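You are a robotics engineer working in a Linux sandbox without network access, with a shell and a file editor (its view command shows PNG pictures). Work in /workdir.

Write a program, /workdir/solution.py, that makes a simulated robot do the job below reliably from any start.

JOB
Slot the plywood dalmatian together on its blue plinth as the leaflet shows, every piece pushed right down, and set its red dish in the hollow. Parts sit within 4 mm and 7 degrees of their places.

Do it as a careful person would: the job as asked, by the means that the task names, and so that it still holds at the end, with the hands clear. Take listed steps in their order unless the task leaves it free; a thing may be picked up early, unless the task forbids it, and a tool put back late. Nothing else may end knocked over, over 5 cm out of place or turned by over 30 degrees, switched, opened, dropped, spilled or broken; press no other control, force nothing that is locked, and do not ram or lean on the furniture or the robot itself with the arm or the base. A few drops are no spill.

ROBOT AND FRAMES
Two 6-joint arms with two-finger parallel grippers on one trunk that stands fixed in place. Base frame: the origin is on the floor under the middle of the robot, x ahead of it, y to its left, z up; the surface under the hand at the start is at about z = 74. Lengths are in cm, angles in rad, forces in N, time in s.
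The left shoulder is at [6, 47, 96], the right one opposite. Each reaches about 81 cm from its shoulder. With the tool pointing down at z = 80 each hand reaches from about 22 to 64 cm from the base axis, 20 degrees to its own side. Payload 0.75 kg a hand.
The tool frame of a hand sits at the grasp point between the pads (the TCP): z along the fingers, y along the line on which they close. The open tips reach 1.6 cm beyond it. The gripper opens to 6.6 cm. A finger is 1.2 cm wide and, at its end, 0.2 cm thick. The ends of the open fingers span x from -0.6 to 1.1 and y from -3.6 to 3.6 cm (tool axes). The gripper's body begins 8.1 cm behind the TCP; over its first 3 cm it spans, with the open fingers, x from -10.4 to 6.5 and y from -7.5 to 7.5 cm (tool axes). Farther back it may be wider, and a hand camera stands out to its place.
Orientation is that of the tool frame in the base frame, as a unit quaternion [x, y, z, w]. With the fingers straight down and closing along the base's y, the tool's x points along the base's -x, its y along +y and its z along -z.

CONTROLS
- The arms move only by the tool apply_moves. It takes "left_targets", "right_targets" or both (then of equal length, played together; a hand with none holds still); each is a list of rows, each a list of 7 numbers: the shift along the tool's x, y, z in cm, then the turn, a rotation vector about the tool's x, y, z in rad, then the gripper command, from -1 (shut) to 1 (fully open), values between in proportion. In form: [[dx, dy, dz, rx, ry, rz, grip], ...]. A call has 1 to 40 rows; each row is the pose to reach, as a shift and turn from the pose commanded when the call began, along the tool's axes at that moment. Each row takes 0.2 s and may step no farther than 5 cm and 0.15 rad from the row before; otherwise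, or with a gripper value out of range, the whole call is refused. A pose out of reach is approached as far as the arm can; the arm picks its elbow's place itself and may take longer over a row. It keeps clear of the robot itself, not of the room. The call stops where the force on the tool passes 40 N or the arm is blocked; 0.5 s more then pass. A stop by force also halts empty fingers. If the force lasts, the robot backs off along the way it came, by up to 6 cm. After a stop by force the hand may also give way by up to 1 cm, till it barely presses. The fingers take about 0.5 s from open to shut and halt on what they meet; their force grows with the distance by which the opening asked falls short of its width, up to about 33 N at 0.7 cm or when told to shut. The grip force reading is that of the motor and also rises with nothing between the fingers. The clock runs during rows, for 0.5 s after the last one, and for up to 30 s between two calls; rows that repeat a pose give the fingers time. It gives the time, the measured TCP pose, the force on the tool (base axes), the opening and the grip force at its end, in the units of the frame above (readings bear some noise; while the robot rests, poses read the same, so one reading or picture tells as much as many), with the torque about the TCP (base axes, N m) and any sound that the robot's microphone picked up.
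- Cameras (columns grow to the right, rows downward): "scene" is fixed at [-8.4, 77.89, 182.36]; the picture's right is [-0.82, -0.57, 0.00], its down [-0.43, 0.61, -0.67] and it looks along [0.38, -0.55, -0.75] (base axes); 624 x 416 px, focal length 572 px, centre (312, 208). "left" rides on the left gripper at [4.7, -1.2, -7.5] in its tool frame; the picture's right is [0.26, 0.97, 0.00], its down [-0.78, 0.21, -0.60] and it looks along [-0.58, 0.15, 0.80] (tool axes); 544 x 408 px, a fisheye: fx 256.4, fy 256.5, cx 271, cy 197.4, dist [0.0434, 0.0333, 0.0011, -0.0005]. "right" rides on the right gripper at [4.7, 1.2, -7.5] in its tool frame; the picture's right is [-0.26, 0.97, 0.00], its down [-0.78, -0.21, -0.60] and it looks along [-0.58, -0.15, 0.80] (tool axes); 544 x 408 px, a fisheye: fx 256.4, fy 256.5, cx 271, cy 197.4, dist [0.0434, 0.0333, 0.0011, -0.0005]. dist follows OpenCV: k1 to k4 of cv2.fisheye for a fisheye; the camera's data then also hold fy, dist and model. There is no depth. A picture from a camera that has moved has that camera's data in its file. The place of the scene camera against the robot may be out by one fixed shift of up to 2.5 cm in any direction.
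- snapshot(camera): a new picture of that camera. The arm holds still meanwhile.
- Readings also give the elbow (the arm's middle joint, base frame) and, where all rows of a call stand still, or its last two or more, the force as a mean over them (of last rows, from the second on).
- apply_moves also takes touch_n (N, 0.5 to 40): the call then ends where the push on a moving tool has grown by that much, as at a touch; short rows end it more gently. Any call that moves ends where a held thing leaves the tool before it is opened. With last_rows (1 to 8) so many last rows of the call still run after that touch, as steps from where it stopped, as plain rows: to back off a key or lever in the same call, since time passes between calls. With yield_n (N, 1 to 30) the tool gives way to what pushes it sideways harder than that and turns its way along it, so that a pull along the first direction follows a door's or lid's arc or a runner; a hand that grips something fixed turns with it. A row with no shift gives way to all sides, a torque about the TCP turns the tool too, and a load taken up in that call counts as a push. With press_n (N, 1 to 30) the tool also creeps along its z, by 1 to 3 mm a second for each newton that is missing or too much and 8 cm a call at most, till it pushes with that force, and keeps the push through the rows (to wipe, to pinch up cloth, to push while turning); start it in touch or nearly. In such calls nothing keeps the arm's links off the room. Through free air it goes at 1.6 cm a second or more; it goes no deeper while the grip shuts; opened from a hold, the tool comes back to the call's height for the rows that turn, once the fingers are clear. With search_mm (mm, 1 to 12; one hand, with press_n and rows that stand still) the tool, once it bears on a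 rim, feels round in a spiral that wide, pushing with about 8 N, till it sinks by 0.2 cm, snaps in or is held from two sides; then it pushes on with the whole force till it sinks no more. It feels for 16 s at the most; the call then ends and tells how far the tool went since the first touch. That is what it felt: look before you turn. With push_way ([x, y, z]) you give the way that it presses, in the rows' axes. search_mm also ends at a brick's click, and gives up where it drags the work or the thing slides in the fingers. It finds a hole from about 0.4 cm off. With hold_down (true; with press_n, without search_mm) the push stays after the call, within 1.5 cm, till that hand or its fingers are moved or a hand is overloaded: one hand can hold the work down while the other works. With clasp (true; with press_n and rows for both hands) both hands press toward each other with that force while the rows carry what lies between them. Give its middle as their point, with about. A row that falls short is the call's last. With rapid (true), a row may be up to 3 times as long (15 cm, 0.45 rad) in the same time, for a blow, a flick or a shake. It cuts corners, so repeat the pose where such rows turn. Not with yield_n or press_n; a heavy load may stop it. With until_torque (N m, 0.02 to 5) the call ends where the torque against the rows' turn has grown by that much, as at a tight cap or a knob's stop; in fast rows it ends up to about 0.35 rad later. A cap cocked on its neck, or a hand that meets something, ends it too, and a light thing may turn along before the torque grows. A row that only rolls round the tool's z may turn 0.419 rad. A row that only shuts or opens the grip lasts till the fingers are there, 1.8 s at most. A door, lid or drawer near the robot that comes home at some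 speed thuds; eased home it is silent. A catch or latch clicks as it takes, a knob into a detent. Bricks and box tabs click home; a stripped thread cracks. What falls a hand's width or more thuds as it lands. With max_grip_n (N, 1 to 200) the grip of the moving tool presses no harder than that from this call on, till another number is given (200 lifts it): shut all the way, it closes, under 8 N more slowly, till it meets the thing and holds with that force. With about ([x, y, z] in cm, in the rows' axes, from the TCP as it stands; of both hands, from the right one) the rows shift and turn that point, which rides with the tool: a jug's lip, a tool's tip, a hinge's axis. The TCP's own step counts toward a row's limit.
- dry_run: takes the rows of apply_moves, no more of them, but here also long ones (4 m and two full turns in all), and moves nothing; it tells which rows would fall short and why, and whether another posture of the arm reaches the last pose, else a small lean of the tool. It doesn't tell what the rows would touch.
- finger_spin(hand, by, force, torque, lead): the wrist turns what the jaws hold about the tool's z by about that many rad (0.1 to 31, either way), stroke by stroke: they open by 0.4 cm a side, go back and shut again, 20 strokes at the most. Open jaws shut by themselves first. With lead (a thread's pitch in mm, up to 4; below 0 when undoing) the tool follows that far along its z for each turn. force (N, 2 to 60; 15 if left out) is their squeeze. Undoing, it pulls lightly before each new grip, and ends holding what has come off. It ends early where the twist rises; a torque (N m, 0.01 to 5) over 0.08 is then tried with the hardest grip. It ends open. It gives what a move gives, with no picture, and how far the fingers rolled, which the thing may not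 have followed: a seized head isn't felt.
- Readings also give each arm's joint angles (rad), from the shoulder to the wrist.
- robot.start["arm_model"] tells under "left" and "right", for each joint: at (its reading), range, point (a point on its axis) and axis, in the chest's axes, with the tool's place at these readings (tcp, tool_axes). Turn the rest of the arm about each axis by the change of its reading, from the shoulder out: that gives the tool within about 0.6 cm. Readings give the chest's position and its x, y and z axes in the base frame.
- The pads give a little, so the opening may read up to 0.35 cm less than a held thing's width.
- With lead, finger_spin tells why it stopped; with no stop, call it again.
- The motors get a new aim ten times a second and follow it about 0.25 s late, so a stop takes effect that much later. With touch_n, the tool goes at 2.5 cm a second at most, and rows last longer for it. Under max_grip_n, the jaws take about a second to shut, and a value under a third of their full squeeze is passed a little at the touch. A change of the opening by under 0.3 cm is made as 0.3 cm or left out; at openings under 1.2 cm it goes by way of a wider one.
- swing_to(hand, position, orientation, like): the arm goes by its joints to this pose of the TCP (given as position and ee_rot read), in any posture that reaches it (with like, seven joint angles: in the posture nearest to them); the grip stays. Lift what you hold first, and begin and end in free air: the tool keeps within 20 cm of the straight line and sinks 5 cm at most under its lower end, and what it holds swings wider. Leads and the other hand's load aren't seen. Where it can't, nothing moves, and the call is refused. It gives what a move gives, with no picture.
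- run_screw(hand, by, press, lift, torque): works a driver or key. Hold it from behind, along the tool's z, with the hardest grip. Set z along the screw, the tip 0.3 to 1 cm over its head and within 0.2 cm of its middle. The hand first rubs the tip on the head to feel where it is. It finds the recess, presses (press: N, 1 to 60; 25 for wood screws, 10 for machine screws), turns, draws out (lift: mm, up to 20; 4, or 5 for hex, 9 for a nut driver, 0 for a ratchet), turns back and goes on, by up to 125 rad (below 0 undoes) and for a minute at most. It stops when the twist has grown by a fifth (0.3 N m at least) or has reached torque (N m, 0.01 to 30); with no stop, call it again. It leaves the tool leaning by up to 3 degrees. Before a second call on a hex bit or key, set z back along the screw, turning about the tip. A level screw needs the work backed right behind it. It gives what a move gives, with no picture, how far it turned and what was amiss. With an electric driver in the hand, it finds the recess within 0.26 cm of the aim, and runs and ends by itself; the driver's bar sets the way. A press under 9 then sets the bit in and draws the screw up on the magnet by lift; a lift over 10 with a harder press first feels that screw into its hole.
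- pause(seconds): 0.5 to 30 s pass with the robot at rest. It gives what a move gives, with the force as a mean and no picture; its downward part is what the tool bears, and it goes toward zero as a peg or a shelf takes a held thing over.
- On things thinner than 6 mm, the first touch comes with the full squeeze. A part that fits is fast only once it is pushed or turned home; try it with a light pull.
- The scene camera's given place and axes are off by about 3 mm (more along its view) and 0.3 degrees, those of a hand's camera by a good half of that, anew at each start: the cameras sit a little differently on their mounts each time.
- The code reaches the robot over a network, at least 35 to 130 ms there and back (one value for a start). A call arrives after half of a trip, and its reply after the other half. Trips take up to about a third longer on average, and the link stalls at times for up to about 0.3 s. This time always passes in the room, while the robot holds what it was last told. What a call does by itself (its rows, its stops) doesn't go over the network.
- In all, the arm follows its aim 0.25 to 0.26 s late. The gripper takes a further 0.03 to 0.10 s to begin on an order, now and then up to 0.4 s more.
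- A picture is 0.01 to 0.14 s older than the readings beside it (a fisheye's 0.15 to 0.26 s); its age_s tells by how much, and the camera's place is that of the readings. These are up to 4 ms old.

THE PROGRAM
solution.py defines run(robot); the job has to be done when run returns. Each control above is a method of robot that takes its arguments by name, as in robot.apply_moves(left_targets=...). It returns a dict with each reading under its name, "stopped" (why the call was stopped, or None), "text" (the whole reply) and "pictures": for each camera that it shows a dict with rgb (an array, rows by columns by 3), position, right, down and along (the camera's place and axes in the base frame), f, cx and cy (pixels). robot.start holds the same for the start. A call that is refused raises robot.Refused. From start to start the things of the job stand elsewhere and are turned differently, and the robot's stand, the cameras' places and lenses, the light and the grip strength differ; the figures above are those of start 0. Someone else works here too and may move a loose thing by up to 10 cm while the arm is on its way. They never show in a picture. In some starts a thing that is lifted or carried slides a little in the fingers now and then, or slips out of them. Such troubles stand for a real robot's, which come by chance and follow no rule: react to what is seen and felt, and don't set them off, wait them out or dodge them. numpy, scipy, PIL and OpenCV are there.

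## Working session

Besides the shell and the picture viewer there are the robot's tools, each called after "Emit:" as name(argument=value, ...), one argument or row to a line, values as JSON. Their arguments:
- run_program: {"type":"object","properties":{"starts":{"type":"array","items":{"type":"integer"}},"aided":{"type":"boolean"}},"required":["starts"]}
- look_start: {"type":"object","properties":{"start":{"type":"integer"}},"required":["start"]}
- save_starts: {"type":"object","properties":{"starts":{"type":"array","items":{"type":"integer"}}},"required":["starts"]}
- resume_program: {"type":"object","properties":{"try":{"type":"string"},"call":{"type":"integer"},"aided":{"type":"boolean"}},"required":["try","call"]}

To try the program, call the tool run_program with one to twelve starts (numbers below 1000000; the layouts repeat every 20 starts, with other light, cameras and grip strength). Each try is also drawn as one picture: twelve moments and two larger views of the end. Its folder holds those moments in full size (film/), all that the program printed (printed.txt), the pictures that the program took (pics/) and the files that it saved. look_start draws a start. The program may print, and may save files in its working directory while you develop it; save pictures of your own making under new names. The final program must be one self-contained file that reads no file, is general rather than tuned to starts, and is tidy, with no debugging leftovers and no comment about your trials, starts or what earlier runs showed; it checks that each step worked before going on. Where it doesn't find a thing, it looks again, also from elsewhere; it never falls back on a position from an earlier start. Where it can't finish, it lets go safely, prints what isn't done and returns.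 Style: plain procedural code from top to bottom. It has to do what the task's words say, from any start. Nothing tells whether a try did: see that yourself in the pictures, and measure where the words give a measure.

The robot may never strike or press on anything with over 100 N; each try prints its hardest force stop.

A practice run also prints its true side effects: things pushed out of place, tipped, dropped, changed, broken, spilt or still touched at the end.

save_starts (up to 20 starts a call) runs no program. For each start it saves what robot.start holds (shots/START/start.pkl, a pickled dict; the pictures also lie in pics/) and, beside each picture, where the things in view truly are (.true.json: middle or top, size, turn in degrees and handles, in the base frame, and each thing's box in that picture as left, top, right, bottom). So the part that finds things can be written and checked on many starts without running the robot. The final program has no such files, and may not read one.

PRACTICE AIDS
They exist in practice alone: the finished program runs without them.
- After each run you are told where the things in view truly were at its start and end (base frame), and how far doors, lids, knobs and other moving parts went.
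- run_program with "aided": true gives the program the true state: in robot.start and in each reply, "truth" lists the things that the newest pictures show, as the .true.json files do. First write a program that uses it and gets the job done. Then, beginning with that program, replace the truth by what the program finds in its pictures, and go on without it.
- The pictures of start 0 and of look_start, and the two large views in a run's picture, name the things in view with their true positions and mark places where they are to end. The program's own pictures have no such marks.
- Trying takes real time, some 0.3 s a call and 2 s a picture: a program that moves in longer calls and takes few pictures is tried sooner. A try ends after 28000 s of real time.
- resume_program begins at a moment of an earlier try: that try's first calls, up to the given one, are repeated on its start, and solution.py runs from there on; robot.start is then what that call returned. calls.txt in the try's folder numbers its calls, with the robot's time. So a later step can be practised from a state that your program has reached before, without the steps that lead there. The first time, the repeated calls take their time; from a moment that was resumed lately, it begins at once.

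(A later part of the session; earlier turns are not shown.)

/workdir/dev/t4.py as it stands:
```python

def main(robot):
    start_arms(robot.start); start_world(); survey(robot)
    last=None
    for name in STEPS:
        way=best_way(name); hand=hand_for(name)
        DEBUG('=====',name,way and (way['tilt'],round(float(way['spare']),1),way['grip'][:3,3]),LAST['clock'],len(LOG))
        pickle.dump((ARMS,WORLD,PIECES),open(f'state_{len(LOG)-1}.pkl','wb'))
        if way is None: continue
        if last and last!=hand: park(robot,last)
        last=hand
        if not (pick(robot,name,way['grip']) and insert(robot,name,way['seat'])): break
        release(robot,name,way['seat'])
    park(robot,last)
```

```bash
cd /workdir && ls dev && wc -l dev/p*.py dev/t4.py dev/tlog.py && cat dev/mk.sh && cat dev/p0_head.py dev/p1_vision.py
```

```text
base0.py
ed.py
faces.py
feas.py
feas2.py
jl.py
kin.py
lib.py
mk.sh
off.py
p0_head.py
p1_vision.py
p2_arm.py
p3_parts.py
p4_motion.py
p5_world.py
p6_plan.py
p7_push.py
p8_build.py
refit.py
replay.py
reshow.py
show.py
simpush.py
t1.py
t2.py
t3.py
t4.py
t5.py
t6.py
tbase.py
tlog.py
view.py
   10 dev/p0_head.py
  354 dev/p1_vision.py
   57 dev/p2_arm.py
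  165 dev/p3_parts.py
   87 dev/p4_motion.py
  252 dev/p5_world.py
  198 dev/p6_plan.py
  188 dev/p7_push.py
  173 dev/p8_build.py
   14 dev/t4.py
   41 dev/tlog.py
 1539 total
cd /workdir/dev; cat p0_head.py p1_vision.py p2_arm.py p3_parts.py p4_motion.py p5_world.py p6_plan.py $(ls p7_*.py 2>/dev/null) p8_build.py tlog.py $1 > ../solution.py; python3 -m py_compile ../solution.py
import cv2
import numpy as np
from scipy import ndimage, sparse
from scipy.spatial.transform import Rotation as Rot

TABLE_Z = 74.0
PIXEL = 0.0
EDGE_NOISE = 1.2
HANDS = ('left', 'right')

# ---------------------------------------------------------------- geometry

def turn(axis, degrees):
    return Rot.from_euler(axis, degrees, degrees=True).as_matrix()


def pose(position=(0, 0, 0), rotation=np.eye(3)):
    T = np.eye(4)
    T[:3, :3], T[:3, 3] = rotation, position
    return T


def inv(T):
    return pose(-T[:3, :3].T @ T[:3, 3], T[:3, :3].T)


def apply(T, points):
    return np.asarray(points, float) @ T[:3, :3].T + T[:3, 3]


def nudge(d):
    """The pose of a shift d[:3] and a rotation vector d[3:]."""
    return pose(d[:3], Rot.from_rotvec(d[3:]).as_matrix())


def gap(A, B):
    """Shift and rotation vector from pose A to pose B, in A's axes."""
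    D = inv(A) @ B
    return np.r_[D[:3, 3], Rot.from_matrix(D[:3, :3]).as_rotvec()]


def unit(v):
    return v / np.maximum(np.linalg.norm(v, axis=-1, keepdims=True), 1e-9)


def spread(cm, degrees):
    return np.r_[np.ones(3) * cm, np.radians(np.ones(3) * degrees)]


# ---------------------------------------------------------------- shapes

COLOURS = {
    'unknown': (90, 90, 90), 'mat': (68, 112, 95), 'blue': (90, 145, 215), 'blue side': (42, 85, 135),
    'blue slot': (30, 50, 85), 'hollow': (70, 115, 175), 'wood': (190, 145, 92), 'wood side': (125, 85, 45),
    'wood slot': (60, 42, 28), 'white': (125, 122, 116), 'cut': (88, 65, 50), 'spot': (38, 36, 36),
    'red': (130, 34, 30), 'stud': (150, 105, 35), 'black': (38, 34, 34), 'tan': (120, 92, 50),
    'dish rim': (175, 52, 48), 'dish': (110, 18, 16)}
LABEL = {name: k for k, name in enumerate(COLOURS)}
TONE_AXES = np.array([(1, 1, 1), (1, 0, -1), (1, -2, 1)]).T / np.sqrt([3, 2, 6]) * (0.75, 1.5, 1.5)
SHARPNESS = (0.75, 0.45, 0.45)


def tone(rgb):
    """Brightness and two hues on a log scale. Brightness, which shadows change, counts less."""
    return (np.log(rgb + 25.0) @ TONE_AXES).astype(np.float32)


LOG_COLOURS = tone(np.array(list(COLOURS.values())))


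def circle(u, v, radius, n=20):
    a = np.arange(n) * 2 * np.pi / n
    return np.c_[u + radius * np.cos(a), v + radius * np.sin(a)]


def rectangle(u, v, width, height):
    return np.array([(-1, -1), (1, -1), (1, 1), (-1, 1)]) * (width / 2, height / 2) + (u, v)


def along_outline(outline, step):
    """Points spaced along a closed outline, with its direction at each."""
    points, ways = [], []
    for a, b in zip(outline, np.roll(outline, -1, 0)):
        n = max(1, round(np.linalg.norm(b - a) / step))
        points += [a + (b - a) * (k + 0.5) / n for k in range(n)]
        ways += [unit(b - a)] * n
    return np.array(points), np.array(ways)


def make_shape(outline, thick, face, side, marks=(), step=0.15, faces=2):
    """A slab: an outline in (u, v), thick along w, with coloured marks. A symmetric one looks alike from behind."""
    outline = np.array(outline, float)
    low, high = outline.min(0), outline.max(0)
    flip = -1 if np.allclose(np.sort(outline[:, 0]), np.sort(-outline[:, 0])) else 1
    cell = 0.02
    chart = np.zeros(np.ceil((high - low)[::-1] / cell).astype(int) + 2, np.uint8)
    points, ways = [], []
    for line, label, pitch in [(outline, face, step)] + [(m, name, min(step, 0.2)) for m, name in marks]:
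        inside = chart > 0
        cv2.fillPoly(chart, [np.round((line - low) / cell * 8).astype(np.int32)], LABEL[label], shift=3)
        if line is not outline:
            chart[~inside] = 0
        p, t = along_outline(line, pitch)
        for w, sense in [(thick / 2, 1), (-thick / 2, flip)][:faces]:
            points.append(np.c_[p * (sense, 1), np.full(len(p), w)])
            ways.append(np.c_[t * (sense, 1), np.zeros(len(p))])
    if len(outline) == 4:
        points.append([(u, v, w * thick) for u, v in outline for w in np.linspace(-0.35, 0.35, 5)])
        ways.append([(0, 0, 1)] * 20)
    return {'outline': outline, 'low': np.r_[low, -thick / 2], 'high': np.r_[high, thick / 2], 'cell': cell,
            'chart': chart, 'flip': flip, 'side': LABEL[side], 'points': np.concatenate(points),
            'ways': np.concatenate(ways)}


def cast(origin, rays, bodies):
    """Distance, colour label and body number of what each ray meets first."""
    far = np.full(len(rays), 500.0)
    label = np.zeros(len(rays), int)
    owner = np.full(len(rays), -1)
    t = (TABLE_Z - origin[2]) / np.minimum(rays[:, 2], -1e-6)
    far[t < far], label[t < 500] = t[t < far], LABEL['mat']
    for number, (shape, T) in enumerate(bodies):
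        o, d = apply(inv(T), origin), rays @ T[:3, :3]
        d = np.where(np.abs(d) < 1e-9, 1e-9, d)
        a, b = (shape['low'] - o) / d, (shape['high'] - o) / d
        first, last = np.minimum(a, b), np.maximum(a, b)
        k = np.nonzero((first.max(1) < last.min(1)) & (last.min(1) > 0) & (first.max(1) < far))[0]
        if not len(k):
            continue
        d, t0, t1 = d[k], first[k, 2], last[k, 2]
        on_face = (o[:2] + t0[:, None] * d[:, :2]) * (shape['flip'] if o[2] < 0 else 1, 1)
        cell = np.round((on_face - shape['low'][:2]) / shape['cell'])
        within = (cell >= 0).all(1) & (cell < shape['chart'].shape[::-1]).all(1) & (t0 > 0)
        cell = np.where(within[:, None], cell, 0).astype(int)
        met = np.where(within, shape['chart'][cell[:, 1], cell[:, 0]], 0)
        t = np.where(met > 0, t0, np.inf)
        m = np.nonzero(met == 0)[0]
        if len(m):
            start = shape['outline'] - o[:2]
            edge = np.roll(start, -1, 0) - start
            cross = d[m, :1] * edge[:, 1] - d[m, 1:2] * edge[:, 0] + 1e-12
            s = (start[:, 0] * edge[:, 1] - start[:, 1] * edge[:, 0]) / cross
            f = (start[:, 0] * d[m, 1:2] - start[:, 1] * d[m, :1]) / cross
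            good = (f >= 0) & (f <= 1) & (s > np.maximum(t0[m, None], 0)) & (s < t1[m, None])
            t[m], met[m] = np.where(good, s, np.inf).min(1), shape['side']
        nearer = t < far[k]
        k = k[nearer]
        far[k], label[k], owner[k] = t[nearer], met[nearer], number
    return far, label, owner


# ---------------------------------------------------------------- cameras

def to_pixels(lens, X):
    """Pixels of points given in the camera's axes."""
    r = np.maximum(np.hypot(X[..., 0], X[..., 1]), 1e-9)
    t = np.arctan2(r, X[..., 2])
    if 'dist' in lens:
        k, t2 = lens['dist'], np.minimum(t * t, 2.5)
        scale = t * (1 + t2 * (k[0] + t2 * (k[1] + t2 * (k[2] + t2 * k[3])))) / r
    else:
        scale = np.tan(np.minimum(t, 1.5)) / r
    return np.stack([lens['cx'] + PIXEL + lens['f'] * scale * X[..., 0],
                     lens['cy'] + PIXEL + lens.get('fy', lens['f']) * scale * X[..., 1]], -1)


def to_rays(lens, pixels):
    """Unit rays in the camera's axes through these pixels."""
    q = (pixels - (lens['cx'] + PIXEL, lens['cy'] + PIXEL)) / (lens['f'], lens.get('fy', lens['f']))
    r = np.maximum(np.linalg.norm(q, axis=-1), 1e-9)
    t = np.arctan(r)
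    if 'dist' in lens:
        k = lens['dist']
        grid = np.linspace(0, 1.5, 600)
        t = np.interp(r, grid * (1 + grid ** 2 * (k[0] + grid ** 2 * (k[1] + grid ** 2 * (k[2] + grid ** 2 * k[3])))), grid)
    return np.concatenate([q * (np.sin(t) / r)[..., None], np.cos(t)[..., None]], -1)


def camera_pose(picture):
    axes = np.array([picture['right'], picture['down'], picture['along']], float).T
    return pose(picture['position'], Rot.from_matrix(axes).as_matrix())


FINGER_HULLS = [
    np.array([(0.85, 0, 1.7), (0.85, 0.2, 1.7), (0.05, 0, 1.7), (0.05, 0.2, 1.7), (2.1, 0.2, -3.5), (2.1, 2.0, -3.5),
              (-2.7, 0.4, -5.5), (-2.7, 2.5, -5.5)]),
    np.array([(x, y, z) for x, z in [(2.6, -5.7), (2.75, -4.7), (2.2, -3.75), (1.2, -3.4), (-2.7, -5.5), (-2.7, -8)]
              for y in (0.2, 2.7)] + [(1.6, 0.2, -8), (1.6, 3.6, -8)])]


def free_pixels(picture, mount=None, opening=0.0):
    """Where the picture shows the room: not its rim, nor the hand's own fingers."""
    rows, columns = picture['rgb'].shape[:2]
    free = np.zeros((rows, columns), np.uint8)
    free[4:-4, 4:-4] = 1
    if mount is not None:
        v, u = np.mgrid[:rows, :columns]
        free[(np.hypot(u - picture['cx'], v - picture['cy']) > 288) | (v > 375)] = 0
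        fingers = np.zeros_like(free)
        for side in (-1, 1):
            for hull in FINGER_HULLS:
                P = apply(inv(mount), hull * (1, side, 1) + (0, side * opening / 2, 0))
                P = ((P[:, None] + P[None]) / 2).reshape(-1, 3)
                cv2.fillConvexPoly(fingers, cv2.convexHull(to_pixels(picture, P).astype(np.int32)), 1)
        free[cv2.dilate(fingers, np.ones((11, 11), np.uint8)) > 0] = 0
    return free > 0


# ---------------------------------------------------------------- fitting shapes to a picture

def read_at(image, pixels):
    p = pixels.astype(np.float32)
    return cv2.remap(image, p[..., 0], p[..., 1], cv2.INTER_LINEAR, borderMode=cv2.BORDER_REPLICATE)


def seen_edges(view, camera, bodies, wanted):
    """The edge points of the wanted bodies that the camera should see, with the step in colour across each."""
    lens, back = view['picture'], inv(camera)
    local = np.concatenate([bodies[k][0]['points'] for k in wanted])
    way = np.concatenate([bodies[k][0]['ways'] @ bodies[k][1][:3, :3].T for k in wanted])
    world = np.concatenate([apply(bodies[k][1], bodies[k][0]['points']) for k in wanted])
    owner = np.concatenate([np.full(len(bodies[k][0]['points']), k) for k in wanted])
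    pixel = to_pixels(lens, apply(back, world))
    tangent = (to_pixels(lens, apply(back, world + 0.01 * way)) - pixel) * 100
    at = np.clip(np.round(pixel).astype(int), 0, np.array(view['free'].shape[::-1]) - 1)
    k = np.nonzero(view['free'][at[:, 1], at[:, 0]])[0]
    sight = world[k] - camera[:3, 3]
    k = k[cast(camera[:3, 3], unit(sight), bodies)[0] > np.linalg.norm(sight, axis=1) - 0.06]
    heading = (np.arctan2(tangent[k, 1], tangent[k, 0]) // 0.8).astype(int) + 4
    k = k[np.unique(((at[k, 0] // 2) * 1000 + at[k, 1] // 2) * 10 + heading, return_index=True)[1]]
    normal = unit(tangent[k])[:, ::-1] * (1, -1)
    across = pixel[k, None] + normal[:, None] * np.array([-1.3, 1.3, -2.8, 2.8])[:, None]
    rays = to_rays(lens, across.reshape(-1, 2)) @ camera[:3, :3].T
    label = cast(camera[:3, 3], rays, bodies)[1].reshape(-1, 4)
    sides = LOG_COLOURS[label[:, :2]]
    step = (sides[:, 1] - sides[:, 0]) * SHARPNESS
    size = np.linalg.norm(step, axis=1)
    scatter = np.array([0.33, 0.085, 0.05]) ** 2 + (0.4 * step) ** 2 + (np.abs(sides).max(1) * (0, 0.13, 0.13)) ** 2
    worth = np.minimum(size / 0.45, 1) ** 2 * 0.4 ** (label[:, :2] != label[:, 2:]).sum(1)
    edges = {'local': local[k], 'owner': owner[k], 'normal': normal, 'step': step, 'scatter': scatter,
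             'worth': worth, 'label': label[:, :2]}
    return {key: values[(size > 0.17) & (label > 0).all(1)] for key, values in edges.items()}


def edge_motion(view, camera, bodies, edges, loose):
    """Pixels of the edge points, and how they move as the camera and each loose body are nudged."""
    X = np.zeros((len(edges['owner']), 3))
    J = np.zeros((len(X), 3, 6 + 6 * len(loose)))
    for k in np.unique(edges['owner']):
        m = edges['owner'] == k
        X[m] = apply(inv(camera) @ bodies[k][1], edges['local'][m])
    for column, (frame, members) in enumerate([(view['pivot'], None)] + loose):
        m = np.ones(len(X), bool) if members is None else np.isin(edges['owner'], members)
        F = frame if members is None else inv(camera) @ frame
        block = np.zeros((m.sum(), 3, 6))
        block[:, :, :3] = F[:3, :3]
        block[:, :, 3:] = np.cross(F[:3, :3].T[None], (X[m] - F[:3, 3])[:, None]).transpose(0, 2, 1)
        J[m, :, 6 * column:6 * column + 6] = -block if members is None else block
    pixel = to_pixels(view['picture'], X)
    D = np.stack([(to_pixels(view['picture'], X + 1e-3 * e) - pixel) * 1e3 for e in np.eye(3)], -1)
    return pixel, D @ J


def match_edges(view, pixel, edges, reach):
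    """How far along its normal each edge point finds its edge in the picture, and how clear that edge is."""
    s = np.arange(-np.ceil(reach) - 2, np.ceil(reach) + 2.1, 0.5)
    normal = edges['normal']
    line = pixel[:, None] + normal[:, None] * s[:, None]
    side = normal[:, None, ::-1] * (0.8, -0.8)
    profile = (read_at(view['log'], line + side) + read_at(view['log'], line - side)) / 2
    change = profile[:, 4:] - profile[:, :-4]
    s = s[2:-2]
    unlike = ((change - edges['step'][:, None]) ** 2 / edges['scatter'][:, None]).sum(2)
    size = np.linalg.norm(change, axis=2)
    clear = np.clip(size / 0.12 - 0.4, 0, 1) * np.minimum(3 * np.exp(-unlike / 2), 1)
    clear *= read_at(view['free'].astype(np.float32), line[:, 2:-2]) > 0.5
    peak = (size[:, 1:-1] >= size[:, :-2]) & (size[:, 1:-1] > size[:, 2:])
    score = peak * (clear * np.tanh(size / 0.3) * np.exp(-0.5 * (s / (0.8 * reach)) ** 2))[:, 1:-1]
    k, n = score.argmax(1) + 1, np.arange(len(pixel))
    a, b, c = size[n, k - 1], size[n, k], size[n, k + 1]
    shift = s[k] + 0.25 * np.clip((a - c) / np.minimum(a - 2 * b + c, -1e-6), -1, 1)
    return shift, clear[n, k] * (score.max(1) > 0)


def coarse_search(view, pixel, motion, edges, sigma):
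    """The nudge within about sigma that lays the edge points best on edges of the picture."""
    rng = np.random.default_rng(0)
    k = rng.permutation(len(pixel))[:350]
    pixel, motion = pixel[k], motion[k]
    template = (edges['normal'][k, :, None] * unit(edges['step'][k])[:, None]).reshape(-1, 6).astype(np.float32)
    size = np.linalg.norm(edges['step'][k], axis=1)
    mean, root = np.zeros(len(sigma)), np.diag(sigma)
    rows, columns = view['free'].shape
    for _ in range(9):
        wobble = np.sqrt(np.mean(np.sum((motion @ root) ** 2, axis=(1, 2))))
        if wobble < 1.2:
            break
        blur = float(np.clip(wobble / 5, 1.0, 5.0))
        soft = cv2.GaussianBlur(view['log'], (0, 0), blur)
        slope = np.concatenate([np.gradient(soft, axis=1), np.gradient(soft, axis=0)], 2) * (2.5 * blur + 1)
        slope *= view['free'][..., None]
        tries = mean + rng.standard_normal((1200, len(sigma))) @ root.T
        at = np.round(pixel + np.einsum('nij,kj->kni', motion, tries)).astype(int)
        found = slope[np.clip(at[..., 1], 0, rows - 1), np.clip(at[..., 0], 0, columns - 1)]
        score = np.tanh(np.einsum('knc,nc->kn', found, template) / (1.1 * size)).mean(1)
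        score -= 0.002 * ((tries / sigma) ** 2).sum(1)
        best = tries[np.argsort(-score)[:30]]
        mean = best[:10].mean(0)
        root = np.linalg.cholesky(0.8 * np.cov(best.T) + 0.15 * root @ root.T)
    return mean


def fit(view, camera, camera_sigma, bodies, wanted, loose=(), search=True):
    """Moves the camera and the loose groups of bodies until the wanted bodies' edges lie on the picture's.

    bodies: (shape, pose) pairs. loose: (frame, body numbers, sigma) for each group that may be off as one.
    Gives the camera, the bodies, each body's count of edge points and of those found, and the remaining doubt.
    """
    sigma = np.concatenate([camera_sigma] + [group[2] for group in loose]) + 1e-6
    x = np.zeros(len(sigma))

    def placed():
        moved, frames = list(bodies), []
        for n, (frame, members, _) in reversed(list(enumerate(loose))):
            shift = frame @ nudge(x[6 * n + 6:6 * n + 12]) @ inv(frame)
            frames = [(shift @ f if set(m) <= set(members) else f, m) for f, m in frames]
            frames.insert(0, (shift @ frame, members))
            for k in members:
                moved[k] = (moved[k][0], shift @ moved[k][1])
        return camera @ view['pivot'] @ nudge(x[:6]) @ inv(view['pivot']), moved, frames

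    result = {'camera': camera, 'frames': [group[0] for group in loose], 'bodies': list(bodies),
              'doubt': np.diag(sigma ** 2), 'hits': np.zeros(len(bodies)), 'count': np.zeros(len(bodies))}
    for stage, reach in enumerate([0] * search + [6, 4, 3, 2.5, 2, 2, 1.5, 1.5]):
        now, moved, frames = placed()
        if stage in (0, 1, 3, 6):
            edges = seen_edges(view, now, moved, wanted)
        if len(edges['owner']) < 12:
            return result
        pixel, motion = edge_motion(view, now, moved, edges, frames)
        if reach == 0:
            x += coarse_search(view, pixel, motion, edges, sigma)
            continue
        shift, clear = match_edges(view, pixel, edges, reach)
        A = np.einsum('ni,nij->nj', edges['normal'], motion)
        step = np.zeros(len(x))
        for _ in range(4):
            weight = clear / (1 + ((shift - A @ step) / (0.25 * reach)) ** 2) ** 2 / EDGE_NOISE ** 2
            H = A.T @ (A * weight[:, None]) + np.diag(sigma ** -2)
            step = np.linalg.solve(H, A.T @ (weight * shift) - x / sigma ** 2)
        x += step
    now, moved, frames = placed()
    hit = (clear > 0.3) & (np.abs(shift - A @ step) < 1.1)
    count = np.bincount(edges['owner'], edges['worth'], len(bodies))
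    result.update(camera=now, frames=[f for f, _ in frames], bodies=moved, count=count, edges=edges, hit=hit,
                  hits=np.bincount(edges['owner'], hit * edges['worth'], len(bodies)),
                  doubt=np.linalg.inv(H), pixel=pixel, rest=shift - A @ step)
    return result


def make_view(picture, mount=None, opening=0.0):
    smooth = cv2.GaussianBlur(picture['rgb'].astype(np.float32), (0, 0), 0.5)
    return {'picture': picture, 'log': tone(smooth), 'free': free_pixels(picture, mount, opening),
            'pivot': np.eye(4) if mount is None else inv(mount)}
```

```bash
cd /workdir && cat dev/p2_arm.py dev/p3_parts.py dev/p4_motion.py
```

```text
# ---------------------------------------------------------------- arm kinematics

SHOULDER = {'left': np.array([6.0, 47.0, 96.0]), 'right': np.array([6.0, -47.0, 96.0])}
SENSE = {'left': -1.0, 'right': 1.0}
UPPER_ARM = np.array([5.95, 0.0, 30.0])
UPPER_LENGTH = np.linalg.norm(UPPER_ARM)
FOREARM = 30.0
HAND = 19.98
DOWN = np.diag([-1.0, 1.0, -1.0])


def chain(hand, q):
    """The tool's pose at these six joint angles, with each joint's point and axis."""
    R, p = np.eye(3), SHOULDER[hand]
    points, axes = [], []
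    for angle, axis, link in zip(q, 'zyyzyz', [0, UPPER_ARM, (0, 0, FOREARM), 0, 0, (0, 0, HAND)]):
        way = np.array([0.0, 1.0, 0.0]) if axis == 'y' else np.array([0.0, 0.0, SENSE[hand]])
        points.append(p)
        axes.append(R @ way)
        R = R @ Rot.from_rotvec(way * angle).as_matrix()
        p = p + R @ (np.zeros(3) + link)
    return pose(p, R), np.array(points), np.array(axes)


def wrist_of(hand, T):
    """The wrist's place from the shoulder, for one pose of the tool or many."""
    return T[..., :3, 3] - HAND * T[..., :3, 2] - SHOULDER[hand]


def spare_stretch(hand, T):
    return UPPER_LENGTH + FOREARM - np.linalg.norm(wrist_of(hand, T), axis=-1)


def joints_for(hand, T):
    """Joint angles with the elbow up; a pose too far off gives those of the straight arm."""
    x, y, z = np.moveaxis(wrist_of(hand, T), -1, 0)
    offset = np.arctan2(UPPER_ARM[0], UPPER_ARM[2])
    cosine = (x * x + y * y + z * z - UPPER_LENGTH ** 2 - FOREARM ** 2) / (2 * UPPER_LENGTH * FOREARM)
    bend, swing = np.arccos(np.clip(cosine, -1, 1)), np.arctan2(y, x)
    lift = np.arctan2(np.hypot(x, y), z) - np.arctan2(FOREARM * np.sin(bend), UPPER_LENGTH + FOREARM * np.cos(bend))
    a, b, c = np.moveaxis(T[..., :3, :3], (-2, -1), (0, 1))
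    a, b = np.cos(swing) * a + np.sin(swing) * b, np.cos(swing) * b - np.sin(swing) * a
    a, c = np.cos(lift + bend) * a - np.sin(lift + bend) * c, np.cos(lift + bend) * c + np.sin(lift + bend) * a
    s = SENSE[hand]
    return np.stack([s * swing, lift - offset, bend + offset, s * np.arctan2(b[2], a[2]),
                     np.arccos(np.clip(c[2], -1, 1)), s * np.arctan2(c[1], -c[0])], -1)


def leaning(position, bearing, tilt):
    """A tool pose that points down, with the camera toward the bearing and the wrist tilted that way (degrees)."""
    return pose(position, turn('z', bearing - 180) @ turn('y', -tilt) @ DOWN)


def bearing_of(way):
    return np.degrees(np.arctan2(way[1], way[0]))


# ---------------------------------------------------------------- the kit

def pairs(text):
    return [tuple(float(x) for x in pair.split(',')) for pair in text.split()]


def mirrored(text):
    """A symmetric outline from its right half."""
    half = pairs(text)
    return half + [(-u, v) for u, v in reversed(half) if u > 0]


def slot(u, mouth, floor):
    """A chamfered slot in an outline that runs anticlockwise."""
    s = np.sign(floor - mouth)
    return [(u - 0.36 * s, mouth), (u - 0.215 * s, mouth + 0.28 * s), (u - 0.215 * s, floor),
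            (u + 0.215 * s, floor), (u + 0.215 * s, mouth + 0.28 * s), (u + 0.36 * s, mouth)]


def spots(text, colour='spot'):
    """Ellipses, each given by its middle, its two radii and the angle of the first."""
    return [(circle(0, 0, 1) * (a, b) @ turn('z', angle)[:2, :2].T + (u, v), colour)
            for u, v, a, b, angle in pairs(text)]


def plywood(outline, face='white', marks=()):
    return make_shape(outline, 0.4, face, 'cut', marks)


SHAPES = {
    'front legs': plywood(mirrored(
        '.95,6.75 1.12,6.65 1.2,6.45 1.2,2.25 .96,1.97 .9,1.83 .9,1.15 1.25,1.15 1.25,.31 1.45,0 2.44,0 2.65,.31 '
        '2.65,1.15 3,1.15 3,1.75 2.86,2.04 2.6,2.28 2.6,7.5 2.7,8 2.7,9.62 2.64,10 2.37,10.5 1.96,10.81 1.41,10.95 '
        '.36,10.95 .215,10.67 .215,9.15'),
        marks=spots('1.9,3.57,.28,.34,166 -1.89,5.15,.33,.39,12 1.69,7.75,.33,.39,122 -1.5,9.13,.42,.49,105')),
    'hind legs': plywood(mirrored(
        '.41,6.75 .61,6.56 .77,5.94 1.06,5.38 1.34,5.09 1.7,4.78 1.7,2.3 1.4,2.01 1.3,1.85 1.3,1.15 1.7,1.15 1.7,.31 '
        '1.9,0 2.9,0 3.1,.31 3.1,1.15 3.5,1.15 3.5,1.74 3.42,1.97 3.28,2.11 2.9,2.3 2.9,5.63 3.06,6.07 3.22,6.73 '
        '3.29,7.57 3.23,8.38 3.02,9.14 2.71,9.73 2.21,10.19 2.09,10.47 1.95,10.66 1.66,10.87 1.31,10.95 .36,10.95 '
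        '.215,10.67 .215,9.15'),
        marks=spots('-2.29,3.75,.29,.34,101 2,6.75,.42,.49,9 -2,8.13,.5,.59,170 1.4,9.54,.33,.39,51')),
    'backbone': plywood(
        pairs('-11,6.4 -10.62,2.37 -9.45,0') + slot(-6, 0, 2) + slot(7.2, 0, 2) + pairs('10.8,0 10.98,2.85 10.78,3')
        + slot(9.4, 3, 1.6) + pairs('7.87,3 7.6,3.9 7.4,4')
        + [p for u in (5, 2.8, 0.6, -1.6, -3.8) for p in slot(u, 4, 2)] + pairs('-5.8,4 -6.54,6.2 -6.7,6.4')
        + slot(-8.4, 6.4, 5),
        marks=spots('-.54,1,.41,.49,63 3.86,1,.41,.49,175 8.35,1.22,.33,.38,129 -4.92,1.2,.41,.49,131 '
                    '-9.21,2,.5,.59,42 1.66,2.6,.33,.39,29 -2.73,2.8,.33,.39,99 6.06,2.82,.33,.39,138 '
                    '-7.42,4.4,.41,.49,97')),
    'large rib': plywood(mirrored(
        '.215,3 .215,.28 .36,0 1.19,0 1.63,.07 2.05,.24 2.35,.46 2.69,.9 2.86,1.35 2.9,1.66 2.9,4.2 2.86,4.63 '
        '2.68,5.14 2.4,5.49 2.05,5.77 1.61,5.95 1.21,6'),
        marks=spots('-1.49,1.61,.33,.39,106 1.8,2.41,.5,.59,144 -.2,4,.25,.29,45 -1.7,4.2,.55,.64,58 1.2,5,.38,.44,7')),
    'small rib': plywood(mirrored(
        '.215,1.8 .215,.28 .36,0 1.2,.02 1.56,.15 1.74,.29 1.99,.62 2.1,1 2.1,3.3 2.04,3.68 1.81,4.06 1.46,4.31 '
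        '1.15,4.4'),
        marks=spots('-1.2,1.41,.37,.44,175 1.09,3.01,.46,.54,164 -.8,3.6,.25,.29,89')),
    'collar': plywood(mirrored(
        '.215,1.2 .215,.28 .36,0 1.2,0 1.78,.17 2,.4 2.17,.72 2.3,1.2 2.3,3.93 2.15,4.49 1.98,4.75 1.71,4.96 1.3,5.1 '
        '.36,5.1 .215,4.82 .215,3.9'), 'red', spots('1.4,2.58,.3,.3,0 -1.4,2.58,.3,.3,0', 'stud')),
    'rump': plywood(mirrored(
        '.215,1.8 .215,.28 .36,0 1.72,0 2.19,.16 2.46,.42 2.59,.74 2.59,2.47 2.47,2.94 1.56,5.08 1.34,5.33 1.07,5.46 '
        '.73,5.5 .36,5.5 .215,5.22 .215,4.4'),
        marks=spots('1.59,1.02,.29,.34,99 -1.4,2.01,.5,.59,128 1.19,3.21,.33,.39,6')),
    'tail': plywood(
        pairs('-1.55,.15 -1.43,0') + slot(-0.47, 0, 1.25)
        + pairs('.95,0 1.09,.1 1.09,2 1.33,2.73 1.48,3.27 1.55,3.98 1.54,4.44 1.39,5.19 1.17,5.69 .77,6.38 .45,6.6 '
                '.24,6.59 .06,6.48 .02,6.27 .33,5.73 .52,5.25 .59,4.68 .5,3.98 .39,3.6 .15,3.1 -.31,2.5 -.63,2.2 '
                '-.93,2.01 -1.49,1.96 -1.55,1.78'),
        marks=spots('.63,3,.34,.4,73 1.04,4.58,.26,.3,166 .45,6.15,.42,.42,0')),
    'head': plywood(
        pairs('-3.83,4.43 -3.9,4.06 -3.89,3.27 -3.77,2.92 -3.51,2.66 -3.28,2.56 -2.9,2.53 -.95,2.53 -.62,2.32 -.49,2 '
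              '-.49,0') + slot(1.92, 0, 1.4)
        + pairs('3.52,0 3.52,3.11 3.59,3.41 3.79,3.77 3.9,4.48 3.78,5.11 3.42,5.74 2.88,6.21 2.18,6.52')
        + slot(1.53, 6.58, 5) + pairs('.5,6.51 -.2,6.2 -.66,5.83 -1.12,5.14 -1.31,4.94 -1.51,4.85')
        + slot(-2.27, 4.84, 4.34) + pairs('-3.21,4.84 -3.46,4.78 -3.69,4.62'),
        marks=spots('1.01,1.64,.42,.5,20 -.88,3.34,.21,.25,120 2.92,3.63,.42,.5,97 -3.6,4.26,.45,.5,153 .03,5.03,.32,.32,0')),
    'bone': plywood(mirrored(
        '.215,1.4 .215,1 .36,.75 1.6,.75 1.65,.3 1.9,.06 2.25,0 2.6,.1 2.9,.4 3,.78 2.9,1.15 2.7,1.45 2.9,1.75 3,2.12 '
        '2.9,2.5 2.6,2.8 2.25,2.9 1.9,2.84 1.65,2.6 1.6,2.15'), 'tan'),
    'ears': plywood(mirrored(
        '.215,1.95 .215,1.07 .36,.8 1.26,.8 1.4,.67 1.68,.26 2,.02 2.6,0 2.79,.11 3,.43 3.13,.87 3.19,1.43 3.13,2.11 '
        '2.98,2.77 2.65,3.49 2.35,3.85 2.06,4.06 1.7,4.1 1.43,4.04 1.14,4.1'), 'black'),
    'dish': make_shape(circle(0, 0, 2.15, 32), 2.4, 'dish rim', 'dish', [(circle(0, 0, 1.85, 32), 'dish')], faces=1),
    'plinth': make_shape(
        rectangle(0, 0, 30, 13), 2.8, 'blue', 'blue side',
        [(rectangle(u, side * v, 0.68, 1.68), 'blue slot') for u, v in ((-6.4, 1.95), (6.8, 2.4)) for side in (1, -1)]
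        + [(circle(-11.17, -3.29, 2.35, 32), 'hollow')], 0.3),
    'rack': make_shape(rectangle(0, 0, 24, 21), 2.4, 'wood', 'wood side', step=0.3)}

UPRIGHT = turn('x', 90)

# Each rack's pieces, with their places (u, v) on it.
RACKS = {
    'left rack': {'hind legs': (-7.2, 8.25), 'front legs': (1.0, 8.25), 'rump': (8.2, 8.25),
                  'large rib a': (-7.15, 0.75), 'small rib a': (0.85, 0.75), 'large rib b': (8.1, 0.75),
                  'ears': (-7.2, -6.75), 'large rib c': (1.05, -6.75), 'small rib b': (8.2, -6.75)},
    'right rack': {'backbone': (0.0, 8.25), 'head': (-6.2, 0.75), 'tail': (2.2, 0.75), 'collar': (8.45, 0.75),
                   'bone': (-6.25, -6.75), 'dish': (5.0, -5.8)}}


def kind_of(name):
    return name[:-2] if 'rib' in name else name.split()[-1] if 'rack' in name else name


def racked(rack, name):
    """A piece's pose on its rack."""
    u, v = RACKS[rack][name]
    return pose((u, v, 1.2)) if name == 'dish' else pose((u, v, 0), UPRIGHT)


# The leaflet's steps. For each piece: its place (u, z) on the plinth and the pieces that it slots into.
STEPS = {
    'dish': (-11.17, 2.05, ()),
    'front legs': (-6.4, 0.25, ()),
    'hind legs': (6.8, 0.25, ()),
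    'backbone': (-0.4, 7.4, ('front legs', 'hind legs')),
    'large rib a': (-4.2, 6.4, ('backbone',)),
    'large rib b': (-2.0, 6.4, ('backbone',)),
    'large rib c': (0.2, 6.4, ('backbone',)),
    'small rib a': (2.4, 7.6, ('backbone',)),
    'small rib b': (4.6, 7.6, ('backbone',)),
    'collar': (-8.8, 11.2, ('backbone',)),
    'rump': (9.0, 7.2, ('backbone',)),
    'tail': (9.47, 10.35, ('rump',)),
    'head': (-10.72, 13.7, ('collar',)),
    'bone': (-12.99, 16.64, ('head',)),
    'ears': (-9.19, 16.75, ('head',))}

# For each kind of piece: the points (u, v) that have to meet their slots, and the heights above its place at
# which it can catch on a rim: first where the two slots' mouths meet, then where a mouth meets a slot's floor.
JOINTS = {
    'dish': ([(0, 0)], [0.55]), 'front legs': ([(-1.95, 0), (1.95, 0)], [1.15]),
    'hind legs': ([(-2.4, 0), (2.4, 0)], [1.15]), 'backbone': ([(-6, 2), (7.2, 2)], [3.8, 2.0]),
    'large rib': ([(0, 3)], [5.0, 3.0, 2.0]), 'small rib': ([(0, 1.8)], [3.8, 2.0]),
    'collar': ([(0, 1.2)], [2.6, 1.4]), 'rump': ([(0, 1.8)], [3.2, 1.8]), 'tail': ([(-0.47, 1.25)], [2.35, 1.25]),
    'head': ([(1.92, 1.4)], [2.6, 1.4]), 'bone': ([(0, 1.4)], [1.15, 0.65]), 'ears': ([(0, 1.95)], [2.73, 1.58])}
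LENGTHWISE = ('backbone', 'tail', 'head')
HOLLOW_V = -3.29

# Where the fingertips go on each kind of piece: (u, v, the way along u that the wrist leans).
GRIPS = {
    'front legs': [(0.3, 8.0, 1)], 'hind legs': [(0.3, 8.0, 1)], 'large rib': [(1.2, 4.0, 1)],
    'small rib': [(1.1, 2.7, 1)], 'collar': [(0.7, 3.2, 1)], 'rump': [(0.5, 3.8, 1)], 'ears': [(1.2, 2.2, 1)],
    'bone': [(2.0, 1.6, 1)], 'head': [(0.3, 4.0, -1), (2.2, 4.0, 1)], 'tail': [(1.2, 3.3, -1), (0.5, 3.3, 1)],
    'backbone': [(0.2, 1.9, -1), (-2.0, 1.9, -1), (-6.9, 4.4, -1), (-1.2, 1.9, 1), (3.2, 1.9, 1), (5.5, 1.9, 1)]}
FINGERTIP = np.array([0.45, 0.0, 1.65])


def seated(name, way=1):
    """A piece's pose on the plinth; a piece that stands across the dog may face either way."""
    u, z = STEPS[name][:2]
    if name == 'dish':
        return pose((u, HOLLOW_V, z), turn('z', way))
    return pose((u, 0, z), UPRIGHT if name in LENGTHWISE else turn('z', 90 * way) @ UPRIGHT)


def joint_points(name):
    return np.array([(u, v, 0) for u, v in JOINTS[kind_of(name)][0]])


def hand_for(name):
    return 'left' if name in RACKS['left rack'] else 'right'


# ---------------------------------------------------------------- moving the soft arms

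ARMS = {}
FULL_OPENING = 6.6
FRICTION_LAG = np.array([5, 12, 5, 3, 3, 5]) * 1e-3
LEAST_MOVE = np.array([1.5, 2, 2, 3, 3, 3]) * 1e-3
JOINT_NOISE = np.array([2, 2.5, 5, 3, 4, 3]) * 1e-3


def note_readings(reply):
    for hand in HANDS:
        arm = ARMS[hand]
        arm['read'] = pose(reply[hand + '_position'], Rot.from_quat(reply[hand + '_ee_rot']).as_matrix())
        arm['q'] = joints_for(hand, arm['read'])
        arm['opening'] = reply[hand + '_gripper_width']


def start_arms(start):
    """Each joint rests off its command by a sag, and by a lag against the way it moved: 'trail' learns both."""
    for hand in HANDS:
        ARMS[hand] = {'grip': FULL_OPENING, 'trail': np.c_[np.zeros(6), FRICTION_LAG], 'residue': np.eye(4),
                      'trail doubt': np.tile(np.diag([8e-3, 2e-3]) ** 2, (6, 1, 1)), 'way': np.zeros(6),
                      'midplane': 0.0}
    note_readings(start)
    for arm in ARMS.values():
        arm['command'] = arm['q'].copy()


def learn_trail(arm, moved, travel):
    arm['trail doubt'] += np.diag([1.2e-2, 2e-3]) ** 2 * min(travel, 0.5) + np.diag([8e-4, 2e-4]) ** 2
    for j in np.nonzero(moved)[0]:
        h, P = np.array([1, -arm['way'][j]]), arm['trail doubt'][j]
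        gain = P @ h / (h @ P @ h + JOINT_NOISE[j] ** 2)
        arm['trail'][j] += gain * (arm['q'][j] - arm['command'][j] - h @ arm['trail'][j])
        P -= np.outer(gain, h @ P)
    arm['trail'][:, 1] = np.clip(arm['trail'][:, 1], 0.6 * FRICTION_LAG, 1.7 * FRICTION_LAG)


def send(robot, hand, commands, **options):
    """Plays these joint commands, split into rows that are short enough. Tells whether they ran to their end."""
    arm = ARMS[hand]
    rows = [arm['command']]
    for q in commands:
        d = gap(chain(hand, rows[-1])[0], chain(hand, q)[0])
        n = int(max(np.linalg.norm(d[:3]) / 4, np.linalg.norm(d[3:]) / 0.12)) + 1
        rows += list(np.linspace(rows[-1], q, n + 1)[1:])
    grip = float(np.clip(2 * arm['grip'] / FULL_OPENING - 1, -1, 1))
    for first in range(1, len(rows), 40):
        base = chain(hand, arm['command'])[0]
        targets = [gap(base, chain(hand, q)[0]).tolist() + [grip] for q in rows[first:first + 40]]
        reply = robot.apply_moves(**{hand + '_targets': targets}, **options)
        note_readings(reply)
        arm['command'] = rows[first:first + 40][-1]
        if reply['stopped'] or 'as far as' in reply['text']:
            arm['command'] = arm['q'] - arm['trail'][:, 0]
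            arm['trail doubt'][:, 0, 0] += 8e-3 ** 2
            return False
    return True


def follow(robot, hand, path, free=True, **options):
    """Moves the joints through these readings, leading each joint by its sag and lag."""
    arm = ARMS[hand]
    sag, lag = arm['trail'].T
    begin = last = arm['q']
    commands, slid = [arm['command']], np.zeros(6)
    for q in path:
        moves = np.abs(q - last) > LEAST_MOVE
        way = np.where(moves, np.sign(q - last), arm['way'])
        lead = np.where(moves, way * lag - sag, commands[-1] - last)
        if (way != arm['way']).any():
            commands.append(np.where(way != arm['way'], last + lead, commands[-1]))
        slid = np.where(way == arm['way'], slid, 0) + moves * np.abs(q - last)
        last, arm['way'] = np.where(moves, q, last), way
        commands.append(np.where(moves, q + lead, commands[-1]))
    arrived = send(robot, hand, commands[1:] + commands[-1:], **options)
    if arrived and free:
        slid = np.minimum(slid, np.abs(arm['q'] - begin) + 0.02 * (len(path) > 1))
        learn_trail(arm, slid > 3e-3, np.abs(arm['q'] - begin)[:3].sum())
    return arrived


def set_grip(robot, hand, opening, **options):
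    ARMS[hand]['grip'] = opening
    send(robot, hand, [ARMS[hand]['command']], **options)
```

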